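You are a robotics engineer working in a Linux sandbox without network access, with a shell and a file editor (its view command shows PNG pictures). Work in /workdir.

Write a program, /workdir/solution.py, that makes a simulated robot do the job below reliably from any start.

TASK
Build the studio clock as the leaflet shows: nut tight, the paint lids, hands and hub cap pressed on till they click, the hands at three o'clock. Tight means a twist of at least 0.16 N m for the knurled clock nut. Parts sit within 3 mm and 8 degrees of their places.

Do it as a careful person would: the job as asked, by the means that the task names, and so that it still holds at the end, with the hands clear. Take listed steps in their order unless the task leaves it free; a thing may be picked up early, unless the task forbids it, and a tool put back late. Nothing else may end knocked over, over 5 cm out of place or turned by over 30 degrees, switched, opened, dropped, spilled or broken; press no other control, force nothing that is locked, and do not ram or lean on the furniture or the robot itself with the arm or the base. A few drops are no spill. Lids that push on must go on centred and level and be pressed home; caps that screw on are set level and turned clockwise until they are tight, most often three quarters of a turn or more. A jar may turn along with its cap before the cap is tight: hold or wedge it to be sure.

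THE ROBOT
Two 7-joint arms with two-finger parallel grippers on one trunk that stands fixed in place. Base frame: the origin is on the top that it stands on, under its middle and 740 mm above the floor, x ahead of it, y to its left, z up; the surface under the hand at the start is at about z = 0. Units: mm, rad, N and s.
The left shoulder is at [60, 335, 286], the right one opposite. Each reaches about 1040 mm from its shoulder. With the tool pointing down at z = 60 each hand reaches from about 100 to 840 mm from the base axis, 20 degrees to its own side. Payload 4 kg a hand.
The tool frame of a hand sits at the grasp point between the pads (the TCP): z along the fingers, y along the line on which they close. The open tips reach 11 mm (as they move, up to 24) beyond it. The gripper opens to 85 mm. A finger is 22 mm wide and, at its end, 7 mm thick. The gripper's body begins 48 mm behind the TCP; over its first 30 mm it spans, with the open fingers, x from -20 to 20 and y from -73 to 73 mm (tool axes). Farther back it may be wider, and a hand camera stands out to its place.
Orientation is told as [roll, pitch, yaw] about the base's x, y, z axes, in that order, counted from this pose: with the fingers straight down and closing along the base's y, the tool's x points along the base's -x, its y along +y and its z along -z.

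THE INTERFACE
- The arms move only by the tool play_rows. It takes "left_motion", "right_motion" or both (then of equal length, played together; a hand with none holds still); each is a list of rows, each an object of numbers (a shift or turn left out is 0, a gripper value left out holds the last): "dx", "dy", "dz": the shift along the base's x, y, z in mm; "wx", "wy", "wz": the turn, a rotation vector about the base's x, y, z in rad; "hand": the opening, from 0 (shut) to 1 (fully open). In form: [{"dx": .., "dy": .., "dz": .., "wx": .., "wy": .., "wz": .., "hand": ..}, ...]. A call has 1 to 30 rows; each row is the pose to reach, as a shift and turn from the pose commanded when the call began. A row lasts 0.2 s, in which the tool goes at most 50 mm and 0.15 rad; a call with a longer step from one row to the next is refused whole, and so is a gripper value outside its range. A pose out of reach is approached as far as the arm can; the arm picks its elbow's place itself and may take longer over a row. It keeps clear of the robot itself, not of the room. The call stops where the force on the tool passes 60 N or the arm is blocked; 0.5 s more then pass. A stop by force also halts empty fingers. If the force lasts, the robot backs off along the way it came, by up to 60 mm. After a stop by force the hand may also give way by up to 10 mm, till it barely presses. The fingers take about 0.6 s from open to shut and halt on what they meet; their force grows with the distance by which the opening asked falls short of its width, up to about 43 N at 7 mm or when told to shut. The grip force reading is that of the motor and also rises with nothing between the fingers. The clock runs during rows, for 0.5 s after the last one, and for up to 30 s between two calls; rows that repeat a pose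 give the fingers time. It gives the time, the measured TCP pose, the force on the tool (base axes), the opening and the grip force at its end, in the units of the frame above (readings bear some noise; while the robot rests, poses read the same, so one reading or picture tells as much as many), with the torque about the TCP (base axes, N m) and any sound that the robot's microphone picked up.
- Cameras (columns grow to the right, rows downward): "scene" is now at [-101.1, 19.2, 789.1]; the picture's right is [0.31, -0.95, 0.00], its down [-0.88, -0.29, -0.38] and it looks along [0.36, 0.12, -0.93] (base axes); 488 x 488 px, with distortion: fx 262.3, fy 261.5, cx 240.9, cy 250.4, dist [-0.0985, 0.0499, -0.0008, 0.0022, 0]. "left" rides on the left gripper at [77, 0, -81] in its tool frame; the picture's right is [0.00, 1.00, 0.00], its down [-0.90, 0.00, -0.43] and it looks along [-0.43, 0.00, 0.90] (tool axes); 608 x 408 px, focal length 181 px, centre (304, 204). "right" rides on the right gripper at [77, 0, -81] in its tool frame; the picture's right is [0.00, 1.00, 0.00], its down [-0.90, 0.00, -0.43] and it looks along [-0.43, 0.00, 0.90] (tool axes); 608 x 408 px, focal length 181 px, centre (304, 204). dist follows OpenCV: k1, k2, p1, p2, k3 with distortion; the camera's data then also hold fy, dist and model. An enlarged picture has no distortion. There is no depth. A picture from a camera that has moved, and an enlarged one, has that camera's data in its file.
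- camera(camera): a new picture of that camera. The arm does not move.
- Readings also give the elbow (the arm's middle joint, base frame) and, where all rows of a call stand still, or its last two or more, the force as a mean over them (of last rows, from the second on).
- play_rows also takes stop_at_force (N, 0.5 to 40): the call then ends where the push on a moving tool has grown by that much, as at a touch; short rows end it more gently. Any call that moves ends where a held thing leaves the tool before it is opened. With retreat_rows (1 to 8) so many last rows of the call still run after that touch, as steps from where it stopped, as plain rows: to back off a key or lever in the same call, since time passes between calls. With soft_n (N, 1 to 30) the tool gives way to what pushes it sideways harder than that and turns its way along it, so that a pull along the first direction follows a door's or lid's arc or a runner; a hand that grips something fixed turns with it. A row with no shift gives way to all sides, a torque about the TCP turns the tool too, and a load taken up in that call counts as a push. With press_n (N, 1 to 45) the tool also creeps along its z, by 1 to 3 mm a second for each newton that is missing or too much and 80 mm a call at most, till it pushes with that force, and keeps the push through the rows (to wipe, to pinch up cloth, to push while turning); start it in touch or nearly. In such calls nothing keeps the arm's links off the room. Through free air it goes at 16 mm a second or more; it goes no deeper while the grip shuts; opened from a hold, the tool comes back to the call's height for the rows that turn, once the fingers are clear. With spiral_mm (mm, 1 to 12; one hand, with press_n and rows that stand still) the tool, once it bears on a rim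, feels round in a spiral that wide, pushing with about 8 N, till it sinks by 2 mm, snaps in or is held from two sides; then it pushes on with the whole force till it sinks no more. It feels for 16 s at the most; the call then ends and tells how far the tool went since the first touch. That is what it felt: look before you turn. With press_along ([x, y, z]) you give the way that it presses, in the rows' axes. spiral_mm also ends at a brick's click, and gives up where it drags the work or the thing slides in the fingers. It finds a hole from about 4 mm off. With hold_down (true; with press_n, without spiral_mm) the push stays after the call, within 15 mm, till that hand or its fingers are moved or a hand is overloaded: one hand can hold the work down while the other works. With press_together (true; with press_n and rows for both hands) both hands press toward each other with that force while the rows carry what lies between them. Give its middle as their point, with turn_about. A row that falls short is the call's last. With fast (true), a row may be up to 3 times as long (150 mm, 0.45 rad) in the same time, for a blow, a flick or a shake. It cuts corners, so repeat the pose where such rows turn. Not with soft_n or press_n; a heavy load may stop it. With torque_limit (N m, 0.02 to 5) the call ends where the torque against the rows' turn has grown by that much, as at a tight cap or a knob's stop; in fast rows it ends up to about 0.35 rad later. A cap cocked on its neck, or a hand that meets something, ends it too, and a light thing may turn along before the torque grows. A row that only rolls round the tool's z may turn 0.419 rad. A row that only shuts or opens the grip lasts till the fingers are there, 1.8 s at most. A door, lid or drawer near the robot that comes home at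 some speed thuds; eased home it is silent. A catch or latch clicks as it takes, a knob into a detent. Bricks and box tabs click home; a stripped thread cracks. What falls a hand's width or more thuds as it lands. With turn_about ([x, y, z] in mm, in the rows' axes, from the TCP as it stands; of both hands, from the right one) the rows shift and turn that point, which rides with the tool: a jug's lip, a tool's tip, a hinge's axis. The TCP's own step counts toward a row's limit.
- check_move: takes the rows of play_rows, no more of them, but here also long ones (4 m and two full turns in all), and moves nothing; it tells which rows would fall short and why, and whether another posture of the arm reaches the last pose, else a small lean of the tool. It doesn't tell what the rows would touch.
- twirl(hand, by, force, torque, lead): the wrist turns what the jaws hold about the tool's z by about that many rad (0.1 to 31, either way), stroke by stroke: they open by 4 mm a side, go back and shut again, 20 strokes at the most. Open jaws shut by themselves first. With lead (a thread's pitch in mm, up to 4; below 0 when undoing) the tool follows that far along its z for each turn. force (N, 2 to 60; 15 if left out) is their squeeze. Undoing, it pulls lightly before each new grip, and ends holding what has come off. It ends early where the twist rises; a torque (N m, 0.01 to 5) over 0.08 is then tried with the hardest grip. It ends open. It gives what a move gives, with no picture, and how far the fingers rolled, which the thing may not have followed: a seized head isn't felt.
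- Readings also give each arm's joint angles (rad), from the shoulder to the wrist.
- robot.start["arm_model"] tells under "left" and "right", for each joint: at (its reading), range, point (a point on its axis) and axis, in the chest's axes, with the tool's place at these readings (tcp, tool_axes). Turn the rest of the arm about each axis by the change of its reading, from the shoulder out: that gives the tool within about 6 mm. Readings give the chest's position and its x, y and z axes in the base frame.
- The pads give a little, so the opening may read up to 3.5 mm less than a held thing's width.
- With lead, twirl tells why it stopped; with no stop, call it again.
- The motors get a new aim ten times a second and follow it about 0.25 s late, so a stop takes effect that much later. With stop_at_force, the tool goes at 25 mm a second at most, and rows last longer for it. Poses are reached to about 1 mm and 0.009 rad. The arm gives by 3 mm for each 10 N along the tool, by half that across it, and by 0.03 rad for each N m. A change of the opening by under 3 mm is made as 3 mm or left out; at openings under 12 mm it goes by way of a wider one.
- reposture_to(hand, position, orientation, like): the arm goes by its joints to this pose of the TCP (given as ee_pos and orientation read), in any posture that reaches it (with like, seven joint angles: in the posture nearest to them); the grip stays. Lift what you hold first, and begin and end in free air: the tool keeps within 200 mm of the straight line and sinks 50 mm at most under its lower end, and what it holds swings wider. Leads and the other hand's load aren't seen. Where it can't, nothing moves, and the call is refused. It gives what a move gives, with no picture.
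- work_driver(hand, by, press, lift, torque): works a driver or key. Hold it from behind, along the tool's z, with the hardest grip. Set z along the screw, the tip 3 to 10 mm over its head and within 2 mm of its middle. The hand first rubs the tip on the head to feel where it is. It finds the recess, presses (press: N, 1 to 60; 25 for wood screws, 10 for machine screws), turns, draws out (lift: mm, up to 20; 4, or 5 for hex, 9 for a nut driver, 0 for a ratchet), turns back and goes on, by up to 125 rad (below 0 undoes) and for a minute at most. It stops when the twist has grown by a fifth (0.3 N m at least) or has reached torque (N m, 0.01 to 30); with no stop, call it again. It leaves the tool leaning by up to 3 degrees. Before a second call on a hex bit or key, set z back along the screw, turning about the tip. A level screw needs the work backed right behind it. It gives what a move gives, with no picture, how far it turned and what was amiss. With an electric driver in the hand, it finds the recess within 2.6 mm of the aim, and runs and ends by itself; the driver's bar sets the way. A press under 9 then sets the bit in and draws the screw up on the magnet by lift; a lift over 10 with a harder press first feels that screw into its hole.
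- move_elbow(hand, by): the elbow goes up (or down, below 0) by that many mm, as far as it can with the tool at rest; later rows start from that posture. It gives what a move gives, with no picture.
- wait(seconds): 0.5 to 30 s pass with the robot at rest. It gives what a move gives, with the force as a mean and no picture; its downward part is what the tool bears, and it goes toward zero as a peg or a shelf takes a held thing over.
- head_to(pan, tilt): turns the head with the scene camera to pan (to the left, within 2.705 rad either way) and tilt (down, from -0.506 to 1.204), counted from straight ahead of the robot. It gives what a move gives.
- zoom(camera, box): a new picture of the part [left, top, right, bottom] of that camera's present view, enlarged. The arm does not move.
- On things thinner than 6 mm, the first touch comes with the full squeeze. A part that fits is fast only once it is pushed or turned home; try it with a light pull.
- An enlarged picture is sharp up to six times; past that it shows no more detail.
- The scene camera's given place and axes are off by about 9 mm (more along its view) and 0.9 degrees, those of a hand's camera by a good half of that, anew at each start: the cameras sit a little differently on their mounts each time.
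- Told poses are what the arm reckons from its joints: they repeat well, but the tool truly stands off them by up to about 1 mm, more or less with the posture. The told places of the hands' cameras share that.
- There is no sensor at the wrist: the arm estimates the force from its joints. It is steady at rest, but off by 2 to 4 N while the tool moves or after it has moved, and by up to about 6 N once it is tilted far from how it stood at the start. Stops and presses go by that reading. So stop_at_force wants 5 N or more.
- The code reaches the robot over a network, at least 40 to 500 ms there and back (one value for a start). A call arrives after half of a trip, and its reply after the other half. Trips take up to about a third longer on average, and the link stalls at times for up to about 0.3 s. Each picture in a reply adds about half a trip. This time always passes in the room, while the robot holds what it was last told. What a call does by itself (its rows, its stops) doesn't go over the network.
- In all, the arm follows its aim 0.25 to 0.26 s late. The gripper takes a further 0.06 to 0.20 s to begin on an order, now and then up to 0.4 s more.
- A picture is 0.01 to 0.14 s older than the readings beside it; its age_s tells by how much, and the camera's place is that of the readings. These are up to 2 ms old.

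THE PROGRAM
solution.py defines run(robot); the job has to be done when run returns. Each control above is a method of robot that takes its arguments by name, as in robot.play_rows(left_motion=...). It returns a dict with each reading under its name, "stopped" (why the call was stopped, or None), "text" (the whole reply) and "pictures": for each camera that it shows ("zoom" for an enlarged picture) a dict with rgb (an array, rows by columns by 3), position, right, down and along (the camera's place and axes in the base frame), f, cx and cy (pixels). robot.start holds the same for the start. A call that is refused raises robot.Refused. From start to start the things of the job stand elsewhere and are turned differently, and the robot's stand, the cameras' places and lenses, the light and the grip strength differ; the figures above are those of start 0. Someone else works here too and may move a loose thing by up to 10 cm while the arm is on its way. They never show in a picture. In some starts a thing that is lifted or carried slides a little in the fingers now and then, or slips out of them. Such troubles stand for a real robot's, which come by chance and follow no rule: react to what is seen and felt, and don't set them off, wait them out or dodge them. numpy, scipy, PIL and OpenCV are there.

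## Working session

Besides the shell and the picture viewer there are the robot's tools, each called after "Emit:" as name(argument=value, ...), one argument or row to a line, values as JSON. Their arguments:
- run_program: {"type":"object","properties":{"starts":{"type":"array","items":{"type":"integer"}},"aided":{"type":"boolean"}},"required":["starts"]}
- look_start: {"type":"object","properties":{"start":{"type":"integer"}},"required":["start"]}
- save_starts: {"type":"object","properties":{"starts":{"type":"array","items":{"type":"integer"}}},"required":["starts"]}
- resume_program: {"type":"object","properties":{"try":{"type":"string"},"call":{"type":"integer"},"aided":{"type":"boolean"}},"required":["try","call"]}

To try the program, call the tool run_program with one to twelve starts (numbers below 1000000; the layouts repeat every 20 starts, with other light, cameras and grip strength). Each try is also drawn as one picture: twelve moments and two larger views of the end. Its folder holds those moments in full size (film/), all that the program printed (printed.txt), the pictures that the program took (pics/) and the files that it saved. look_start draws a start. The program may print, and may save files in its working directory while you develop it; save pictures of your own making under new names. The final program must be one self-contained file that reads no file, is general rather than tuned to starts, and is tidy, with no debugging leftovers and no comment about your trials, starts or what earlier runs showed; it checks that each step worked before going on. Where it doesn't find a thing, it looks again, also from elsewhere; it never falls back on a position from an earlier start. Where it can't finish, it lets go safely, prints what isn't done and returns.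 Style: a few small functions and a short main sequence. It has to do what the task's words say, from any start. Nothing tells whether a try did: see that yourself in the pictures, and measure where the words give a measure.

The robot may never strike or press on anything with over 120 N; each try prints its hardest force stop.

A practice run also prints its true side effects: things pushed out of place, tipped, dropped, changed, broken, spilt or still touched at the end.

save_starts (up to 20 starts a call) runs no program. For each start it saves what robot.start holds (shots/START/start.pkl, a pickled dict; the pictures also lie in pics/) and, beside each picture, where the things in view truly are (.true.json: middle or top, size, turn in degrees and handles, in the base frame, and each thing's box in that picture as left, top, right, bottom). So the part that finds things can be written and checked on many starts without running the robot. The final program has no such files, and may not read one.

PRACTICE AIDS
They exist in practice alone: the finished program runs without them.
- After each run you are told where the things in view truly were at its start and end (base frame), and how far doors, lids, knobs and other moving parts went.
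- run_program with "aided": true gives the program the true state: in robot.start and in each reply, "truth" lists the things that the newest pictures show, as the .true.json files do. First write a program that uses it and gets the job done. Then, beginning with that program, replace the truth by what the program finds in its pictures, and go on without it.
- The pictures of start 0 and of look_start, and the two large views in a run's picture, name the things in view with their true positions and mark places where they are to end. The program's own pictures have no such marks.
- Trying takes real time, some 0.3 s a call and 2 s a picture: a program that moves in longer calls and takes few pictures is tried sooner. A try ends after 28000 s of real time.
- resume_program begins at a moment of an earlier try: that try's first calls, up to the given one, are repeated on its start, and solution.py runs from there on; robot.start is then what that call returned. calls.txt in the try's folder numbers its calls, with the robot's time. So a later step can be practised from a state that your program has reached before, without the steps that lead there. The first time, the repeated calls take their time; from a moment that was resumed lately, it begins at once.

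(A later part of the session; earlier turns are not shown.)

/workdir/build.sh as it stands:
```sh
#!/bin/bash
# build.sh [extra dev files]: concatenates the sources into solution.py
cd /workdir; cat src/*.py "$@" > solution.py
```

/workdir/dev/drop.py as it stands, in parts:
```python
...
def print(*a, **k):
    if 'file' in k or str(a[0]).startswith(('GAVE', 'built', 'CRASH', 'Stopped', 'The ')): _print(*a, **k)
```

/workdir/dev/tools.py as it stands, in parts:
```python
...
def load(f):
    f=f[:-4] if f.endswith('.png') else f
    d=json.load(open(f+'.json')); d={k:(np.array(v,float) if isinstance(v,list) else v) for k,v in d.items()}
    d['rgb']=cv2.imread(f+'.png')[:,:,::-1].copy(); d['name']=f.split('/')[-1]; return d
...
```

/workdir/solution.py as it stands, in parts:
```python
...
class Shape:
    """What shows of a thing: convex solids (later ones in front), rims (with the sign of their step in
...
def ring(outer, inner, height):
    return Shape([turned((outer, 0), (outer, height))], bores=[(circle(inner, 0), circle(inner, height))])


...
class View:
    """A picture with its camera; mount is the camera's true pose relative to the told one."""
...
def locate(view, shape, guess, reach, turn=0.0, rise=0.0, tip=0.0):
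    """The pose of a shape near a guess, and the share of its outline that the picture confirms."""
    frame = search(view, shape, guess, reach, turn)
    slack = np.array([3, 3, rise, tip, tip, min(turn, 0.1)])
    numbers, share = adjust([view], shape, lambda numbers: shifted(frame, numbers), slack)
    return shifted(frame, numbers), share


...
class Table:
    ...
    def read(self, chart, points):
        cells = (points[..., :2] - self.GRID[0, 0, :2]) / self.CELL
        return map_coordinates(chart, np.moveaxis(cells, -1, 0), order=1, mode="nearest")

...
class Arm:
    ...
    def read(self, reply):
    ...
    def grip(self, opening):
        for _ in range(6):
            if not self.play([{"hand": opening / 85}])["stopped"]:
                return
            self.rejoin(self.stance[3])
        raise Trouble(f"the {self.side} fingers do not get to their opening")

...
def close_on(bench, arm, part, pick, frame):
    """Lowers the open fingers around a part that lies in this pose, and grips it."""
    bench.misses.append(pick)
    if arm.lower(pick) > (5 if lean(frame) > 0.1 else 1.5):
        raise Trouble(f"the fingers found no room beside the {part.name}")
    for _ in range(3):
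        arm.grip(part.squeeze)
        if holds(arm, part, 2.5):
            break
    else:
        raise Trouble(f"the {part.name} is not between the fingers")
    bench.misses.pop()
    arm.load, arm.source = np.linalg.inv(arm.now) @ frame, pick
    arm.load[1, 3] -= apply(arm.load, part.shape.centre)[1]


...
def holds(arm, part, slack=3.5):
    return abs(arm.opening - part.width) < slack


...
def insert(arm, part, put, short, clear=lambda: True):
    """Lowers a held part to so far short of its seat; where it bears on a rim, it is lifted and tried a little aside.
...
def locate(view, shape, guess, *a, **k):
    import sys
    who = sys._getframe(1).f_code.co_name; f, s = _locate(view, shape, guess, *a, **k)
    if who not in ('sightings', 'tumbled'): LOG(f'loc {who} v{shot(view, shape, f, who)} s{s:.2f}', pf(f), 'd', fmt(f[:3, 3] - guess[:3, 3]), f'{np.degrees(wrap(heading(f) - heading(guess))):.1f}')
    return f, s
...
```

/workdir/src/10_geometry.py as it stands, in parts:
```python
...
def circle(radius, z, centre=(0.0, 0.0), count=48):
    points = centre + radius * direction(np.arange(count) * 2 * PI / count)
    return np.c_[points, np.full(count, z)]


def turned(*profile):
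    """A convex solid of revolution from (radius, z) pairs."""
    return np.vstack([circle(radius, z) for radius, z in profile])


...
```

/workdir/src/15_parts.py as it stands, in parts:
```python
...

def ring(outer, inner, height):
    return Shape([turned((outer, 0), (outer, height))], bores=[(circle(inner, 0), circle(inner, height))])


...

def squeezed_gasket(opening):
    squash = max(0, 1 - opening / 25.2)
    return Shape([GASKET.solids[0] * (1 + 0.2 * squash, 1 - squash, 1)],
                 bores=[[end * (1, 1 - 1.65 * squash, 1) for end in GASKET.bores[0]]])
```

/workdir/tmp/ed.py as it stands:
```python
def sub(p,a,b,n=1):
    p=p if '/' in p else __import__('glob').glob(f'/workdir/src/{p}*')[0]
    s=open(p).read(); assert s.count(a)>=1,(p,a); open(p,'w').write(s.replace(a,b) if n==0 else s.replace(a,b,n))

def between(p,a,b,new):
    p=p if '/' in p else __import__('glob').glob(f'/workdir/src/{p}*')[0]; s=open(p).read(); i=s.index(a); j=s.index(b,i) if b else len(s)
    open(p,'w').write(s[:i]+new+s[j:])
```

View /workdir/tmp/m.png

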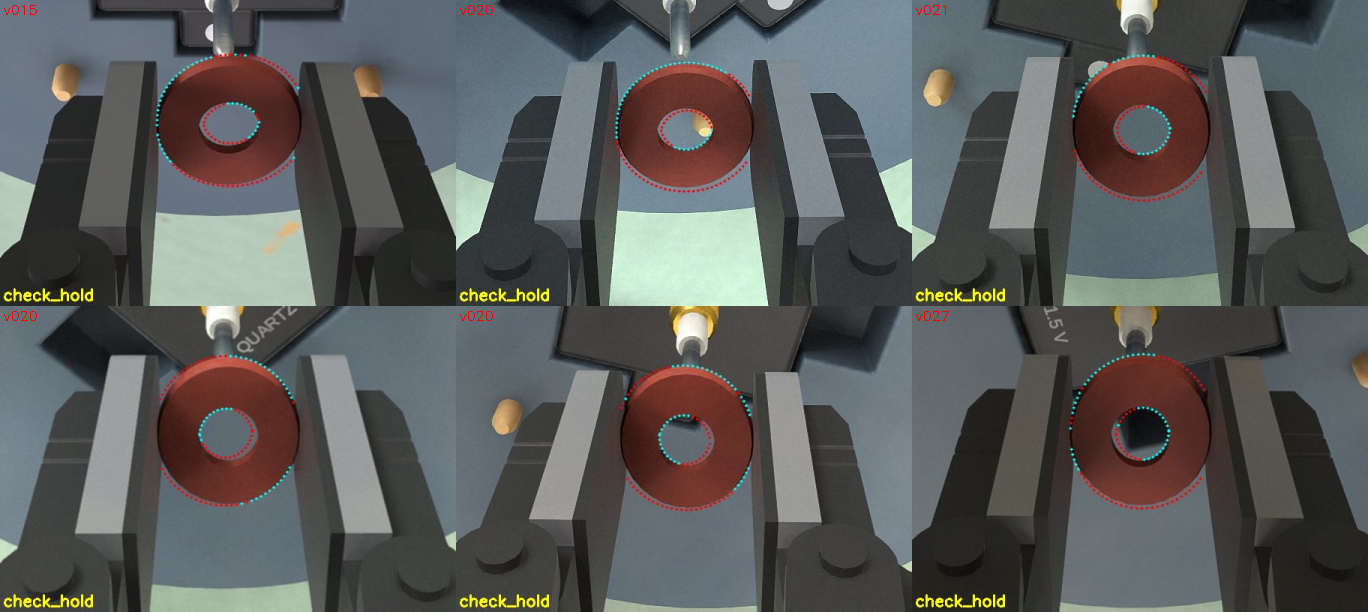

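```bash
cd /workdir && ./build.sh && cat > tmp/h3.py <<'EOF'
import sys, glob, pickle; sys.path.insert(0,'/workdir')
from solution import *
def loadh(f):
    D=pickle.load(open(f,'rb')); V=View.__new__(View); V.__dict__.update(D['d'],blurs={},rgb=cv2.imdecode(D['png'],1).astype(np.float32)); return V,D
import re
data=[]
for d in sorted(glob.glob('/workdir/runs/087_*')+glob.glob('/workdir/runs/077_*')):
    o=float(re.findall(r'grip (?:19|22) -> .* o([\d.]+)', open(d+'/log.txt').read().split('mount gasket')[1].split('hover')[0])[-1])
    for f in glob.glob(d+'/hold*.pkl'):
        try: V,D=loadh(f)
        except Exception as e: continue
        if D['part']=='gasket': data.append((V,D,o))
print(len(data),[d[2] for d in data])
def mk(p,o):
    s=max(0,1-o/25.2); R,r,h,a,b,c,e=p
    G=ring(R,r,h)
    return Shape([G.solids[0]*(1+a*s,1-b*s,1)],bores=[[end*(1+c*s,1-e*s,1) for end in G.bores[0]]])
def score(p):
    return [locate(V,mk(p,o),D['guess'],3) for V,D,o in data]
for p in ([12.6,5.35,2,.2,1,0,1.65],[12.6,5.35,2,0,1,0,1],[12.6,5.35,2,0,1,0,.7],[12.6,5.35,2,-.1,1,0,.8],[12.6,5.35,2,0,1.1,0,.8],[12.6,5.35,2,0,1.1,.2,.8],[12.6,5.35,2,.1,1.1,.2,.8],[12.5,5.5,2,0,1,0,1],[12.5,5.5,2.5,0,1,0,1],[12.4,5.5,2,0,1,0,1]):
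    R=score(p); print(p, np.round([r[1] for r in R],2).tolist(), np.mean([r[1] for r in R]).round(2))
EOF
python3 tmp/h3.py
```

```text
18 [23.3, 22.6, 23.6, 21.3, 23.8, 24.1, 22.8, 23.5, 21.9, 22.7, 23.2, 23.9, 22.0, 21.9, 21.6, 21.6, 22.0, 21.1]
[12.6, 5.35, 2, 0.2, 1, 0, 1.65] [0.49, 0.41, 0.52, 0.4, 0.48, 0.49, 0.5, 0.52, 0.5, 0.4, 0.45, 0.39, 0.4, 0.38, 0.42, 0.48, 0.43, 0.44] 0.45
[12.6, 5.35, 2, 0, 1, 0, 1] [0.53, 0.6, 0.46, 0.53, 0.52, 0.51, 0.69, 0.71, 0.61, 0.45, 0.44, 0.61, 0.5, 0.39, 0.47, 0.56, 0.55, 0.64] 0.54
[12.6, 5.35, 2, 0, 1, 0, 0.7] [0.54, 0.61, 0.52, 0.56, 0.56, 0.5, 0.64, 0.7, 0.6, 0.54, 0.59, 0.61, 0.59, 0.55, 0.57, 0.55, 0.5, 0.56] 0.57
[12.6, 5.35, 2, -0.1, 1, 0, 0.8] [0.54, 0.55, 0.56, 0.52, 0.57, 0.53, 0.59, 0.69, 0.54, 0.59, 0.61, 0.63, 0.56, 0.58, 0.56, 0.49, 0.41, 0.55] 0.56
[12.6, 5.35, 2, 0, 1.1, 0, 0.8] [0.58, 0.63, 0.5, 0.56, 0.61, 0.5, 0.79, 0.74, 0.67, 0.58, 0.61, 0.63, 0.65, 0.59, 0.57, 0.63, 0.54, 0.69] 0.61
[12.6, 5.35, 2, 0, 1.1, 0.2, 0.8] [0.57, 0.61, 0.49, 0.51, 0.58, 0.49, 0.76, 0.7, 0.63, 0.54, 0.62, 0.59, 0.65, 0.58, 0.54, 0.56, 0.55, 0.7] 0.59
[12.6, 5.35, 2, 0.1, 1.1, 0.2, 0.8] [0.51, 0.58, 0.51, 0.47, 0.55, 0.5, 0.74, 0.7, 0.67, 0.5, 0.53, 0.53, 0.48, 0.44, 0.48, 0.56, 0.5, 0.5] 0.54
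[12.5, 5.5, 2, 0, 1, 0, 1] [0.58, 0.55, 0.53, 0.55, 0.57, 0.45, 0.6, 0.68, 0.56, 0.61, 0.58, 0.69, 0.61, 0.58, 0.59, 0.51, 0.51, 0.62] 0.58
[12.5, 5.5, 2.5, 0, 1, 0, 1] [0.5, 0.55, 0.48, 0.46, 0.43, 0.54, 0.55, 0.63, 0.6, 0.46, 0.45, 0.42, 0.37, 0.42, 0.46, 0.54, 0.53, 0.57] 0.5
[12.4, 5.5, 2, 0, 1, 0, 1] [0.58, 0.54, 0.58, 0.53, 0.47, 0.53, 0.63, 0.56, 0.53, 0.68, 0.56, 0.74, 0.62, 0.62, 0.57, 0.55, 0.46, 0.56] 0.57
```

```bash
cd /workdir && python3 - <<'EOF'
s=open('tmp/h3.py').read(); s=s[:s.index('for p in (')]
s+='''
def tot(p): return np.mean([r[1] for r in score(p)])
p=np.array([12.5,5.5,1.8,0,1.1,0,1.0])
for it in range(2):
    for i,st in ((0,.08),(1,.08),(2,.2),(4,.1),(6,.15),(3,.1)):
        p=max([p+np.eye(7)[i]*d*st for d in (0,-1,1,-2,2)],key=tot)
    R=score(p); print(p.round(2), np.round([r[1] for r in R],2).tolist(), np.mean([r[1] for r in R]).round(2))
for q in ([*p[:3],0,1,0,1],[*p[:3],0,1.1,0,1.1],[12.6,5.35,2,0,1.1,0,.75]):
    R=score(q); print(np.round(q,2), np.round([r[1] for r in R],2).tolist(), np.mean([r[1] for r in R]).round(2))
'''
open('tmp/h4.py','w').write(s)
EOF
time python3 tmp/h4.py
```

```text
18 [23.3, 22.6, 23.6, 21.3, 23.8, 24.1, 22.8, 23.5, 21.9, 22.7, 23.2, 23.9, 22.0, 21.9, 21.6, 21.6, 22.0, 21.1]
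[12.58  5.34  1.8   0.1   1.2   0.    1.3 ] [0.65, 0.9, 0.6, 0.71, 0.67, 0.56, 0.84, 0.87, 0.75, 0.66, 0.68, 0.75, 0.88, 0.59, 0.73, 0.85, 0.74, 0.7] 0.73
[12.5   5.26  1.8   0.1   1.2   0.    1.15] [0.7, 0.9, 0.77, 0.8, 0.81, 0.62, 0.7, 0.7, 0.48, 0.77, 0.85, 0.82, 0.87, 0.7, 0.9, 0.65, 0.82, 0.64] 0.75
[12.5   5.26  1.8   0.    1.    0.    1.  ] [0.56, 0.59, 0.64, 0.58, 0.59, 0.51, 0.65, 0.68, 0.68, 0.63, 0.65, 0.73, 0.63, 0.54, 0.59, 0.57, 0.51, 0.69] 0.61
[12.5   5.26  1.8   0.    1.1   0.    1.1 ] [0.63, 0.69, 0.73, 0.79, 0.63, 0.58, 0.58, 0.65, 0.6, 0.71, 0.76, 0.77, 0.77, 0.62, 0.79, 0.54, 0.56, 0.62] 0.67
[12.6   5.35  2.    0.    1.1   0.    0.75] [0.58, 0.62, 0.51, 0.55, 0.61, 0.5, 0.77, 0.74, 0.67, 0.57, 0.61, 0.63, 0.65, 0.59, 0.56, 0.62, 0.53, 0.69] 0.61
real	0m37.608s
user	0m37.614s
sys	0m0.160s
```

```bash
cd /workdir && python3 - <<'EOF'
import sys; sys.path.insert(0,'/workdir/tmp')
from ed import *
between('10', "def ring(outer, inner, height):", None, '''def ring(outer, inner, height, narrowed=1.0):
    scale = (1, narrowed, 1)
    return Shape([turned((outer, 0), (outer, height)) * scale], bores=[[circle(inner, z) * scale for z in (0, height)]])


''')
between('15', "def squeezed_gasket(opening):", None, '''def squeezed_gasket(opening):
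    return ring(12.6, 5.3, 1.8, min(1, (opening - 4.2) / 21))


''')
sub('60', '''    """Lowers the open fingers around a part that lies in this pose, and grips it."""''', '''    """Lowers the open fingers around a part that lies in this pose, and grips it till the opening is steady."""''')
sub('60', '''    for _ in range(3):
        arm.grip(part.squeeze)
        if holds(arm, part, 2.5):
''', '''    for _ in range(6):
        before = arm.opening
        arm.grip(part.squeeze)
        if holds(arm, part, 2.5) and abs(arm.opening - before) < 0.5:
''')
EOF
./build.sh; python3 tmp/lint.py | tail -1; python3 - <<'EOF'
s=open('/workdir/tmp/h3.py').read(); s=s[:s.index('def mk(')]
exec(s)
R=[locate(V,squeezed_gasket(o),D['guess'],3) for V,D,o in data]; print(np.round([r[1] for r in R],2).tolist())
EOF
tail -5 src/10_geometry.py | cat -A | cut -c1-60; head -3 src/15_parts.py;  head -3 src/17_colours.py; diff solution.py tmp/clean_077.py | grep -c '^[<>]'
```

```text
1902 lines
18 [23.3, 22.6, 23.6, 21.3, 23.8, 24.1, 22.8, 23.5, 21.9, 22.7, 23.2, 23.9, 22.0, 21.9, 21.6, 21.6, 22.0, 21.1]
[0.49, 0.41, 0.52, 0.4, 0.48, 0.49, 0.5, 0.52, 0.5, 0.4, 0.45, 0.39, 0.4, 0.38, 0.42, 0.48, 0.43, 0.44]
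$
    def foot(self, frame):$
        return apply(frame, self.bulk)[:, 2].min()$
$
$
def clock_hand(hub, bore, reach):
    """A clock hand that points along x."""
    shank = rod(2.6, (2, -18.3), (2.6, -6), (2.8, reach - 9), (2, reach - 4.5), (0.2, reach))
# ---------------------------------------------------------------- colours

# As they show once a picture is balanced so that the table has its colour.
44Traceback (most recent call last):
  File "<stdin>", line 3, in <module>
  File "/workdir/tmp/ed.py", line 6, in between
    p=p if '/' in p else __import__('glob').glob(f'/workdir/src/{p}*')[0]; s=open(p).read(); i=s.index(a); j=s.index(b,i) if b else len(s)
                                                                                               ~~~~~~~^^^
ValueError: substring not found
```

```bash
cd /workdir && python3 - <<'EOF'
import sys; sys.path.insert(0,'/workdir/tmp')
from ed import *
between('15', "def ring(outer, inner, height):", "# ------", '''def ring(outer, inner, height, narrowed=1.0):
    scale = (1, narrowed, 1)
    return Shape([turned((outer, 0), (outer, height)) * scale], bores=[[circle(inner, z) * scale for z in (0, height)]])


''')
between('15', "def squeezed_gasket(opening):", None, '''def squeezed_gasket(opening):
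    return ring(12.6, 5.3, 1.8, min(1, (opening - 4.2) / 21))


''')
sub('60', '''    """Lowers the open fingers around a part that lies in this pose, and grips it."""''', '''    """Lowers the open fingers around a part that lies in this pose, and grips it till the opening is steady."""''')
sub('60', '''    for _ in range(3):
        arm.grip(part.squeeze)
        if holds(arm, part, 2.5):
''', '''    for _ in range(6):
        before = arm.opening
        arm.grip(part.squeeze)
        if holds(arm, part, 2.5) and abs(arm.opening - before) < 0.5:
''')
EOF
./build.sh; python3 tmp/lint.py | tail -1; python3 - <<'EOF'
s=open('/workdir/tmp/h3.py').read(); s=s[:s.index('def mk(')]
exec(s)
R=[locate(V,squeezed_gasket(o),D['guess'],3) for V,D,o in data]; print(np.round([r[1] for r in R],2).tolist())
EOF
diff solution.py tmp/clean_077.py
```

```text
1902 lines
18 [23.3, 22.6, 23.6, 21.3, 23.8, 24.1, 22.8, 23.5, 21.9, 22.7, 23.2, 23.9, 22.0, 21.9, 21.6, 21.6, 22.0, 21.1]
[0.65, 0.85, 0.71, 0.86, 0.66, 0.57, 0.69, 0.79, 0.56, 0.69, 0.77, 0.75, 0.84, 0.68, 0.9, 0.59, 0.67, 0.56]
122,124c122,123
< def ring(outer, inner, height, narrowed=1.0):
<     scale = (1, narrowed, 1)
<     return Shape([turned((outer, 0), (outer, height)) * scale], bores=[[circle(inner, z) * scale for z in (0, height)]])
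---
> def ring(outer, inner, height):
>     return Shape([turned((outer, 0), (outer, height))], bores=[(circle(inner, 0), circle(inner, height))])
155c154,156
<     return ring(12.6, 5.3, 1.8, min(1, (opening - 4.2) / 21))
---
>     squash = max(0, 1 - opening / 25.2)
>     return Shape([GASKET.solids[0] * (1 + 0.2 * squash, 1 - squash, 1)],
>                  bores=[[end * (1, 1 - 1.65 * squash, 1) for end in GASKET.bores[0]]])
255c256
< gasket = Part("gasket", GASKET, GASKET_MARKS, pose(z=20), 22.5, 36, -4.5, 19.3, (0, 0, 1), grounds=(16, 8, 0))
---
> gasket = Part("gasket", GASKET, GASKET_MARKS, pose(z=20), 22.5, 36, -4.5, 22, (0, 0, 1), grounds=(16, 8, 0))
795a797,800
>     def reaches(self, *stances):
>         rows = [self.row(stance) for stance in self.line(stances, 400, 1.2)]
>         return "every row is in reach" in self.robot.check_move(**{self.side + "_motion": rows[:30]})["text"]
> 
838,843d842
<     def reaches(self, *goals):
<         """Whether the arm can travel to these stances in turn."""
<         way = [stance for start, goal in zip((self.stance, *goals), goals) for stance in (*self.route(start, goal), goal)]
<         rows = [self.row(stance) for stance in self.line(way, 400, 1.2)]
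<         return "every row is in reach" in self.robot.check_move(**{self.side + "_motion": rows[:30]})["text"]
< 
863,870d861
<     def start_afresh(self):
<         """Goes into the natural posture, with the elbow up, in front of the shoulder."""
<         ready = stance_at(self.front, CARRY + 20, 2.7 * self.sign)
<         if length(self.stance - ready) > 1:
<             self.swing(self.front, 150, ready[3])
<             self.go(ready)
<         return self
< 
872c863
<         """Comes down to the work, or out of a cramped posture."""
---
>         """Comes down to the work, with the elbow up."""
874,875c865,866
<             self.start_afresh()
<         return self
---
>             self.swing(self.front, 150, 2.7 * self.sign)
>             self.go(at_height(self.stance, CARRY + 20))
1274,1275c1265,1267
<         arm = bench.use(plan.arm).limber()
<         if arm.reaches(plan.pick, plan.put) or arm.start_afresh().reaches(plan.pick, plan.put):
---
>         arm = bench.use(plan.arm)
>         arm.limber()
>         if arm.reaches(*arm.route(arm.stance, plan.pick), plan.pick, *arm.route(plan.pick, plan.put), plan.put):
1402c1394
<         off_centre = spans[0] - length(stance[:2] - middle)
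---
>         off_centre = reaches[0] - length(stance[:2] - middle)
1406c1398
<     middle, spans = xy(bench.seen[part].frame), (20, 0) if part is palette else (80, 50, 20)
---
>     middle, reaches = xy(bench.seen[part].frame), (20, 0) if part is palette else (80, 50, 20)
1408c1400
<     stances = sorted((stance_at(middle + span * direction(yaw), CARRY, yaw) for yaw in yaws for span in spans), key=cost)
---
>     stances = [stance_at(middle + reach * direction(yaw), CARRY, yaw) for yaw in yaws for reach in reaches]
1410c1402
<         arm.travel(next(filter(arm.reaches, stances), stances[0]), opening=85)
---
>         arm.travel(min(stances, key=cost), opening=85)
1438c1430
<     """Lowers the open fingers around a part that lies in this pose, and grips it till the opening is steady."""
---
>     """Lowers the open fingers around a part that lies in this pose, and grips it."""
1442,1443c1434
<     for _ in range(6):
<         before = arm.opening
---
>     for _ in range(3):
1445c1436
<         if holds(arm, part, 2.5) and abs(arm.opening - before) < 0.5:
---
>         if holds(arm, part, 2.5):
1761c1752,1753
<         arm = bench.use(plan.arm).limber()
---
>         arm = bench.use(plan.arm)
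>         arm.limber()
1843c1835
<     arm.start_afresh()
---
>     arm.move(at_height(arm.stance, max(arm.stance[2], CARRY)))
```

```bash
cd /workdir && cp -r src tmp/src_088 && ./build.sh && cp solution.py tmp/clean_088.py && ./build.sh dev/trace.py
```

```text
(no output)
```

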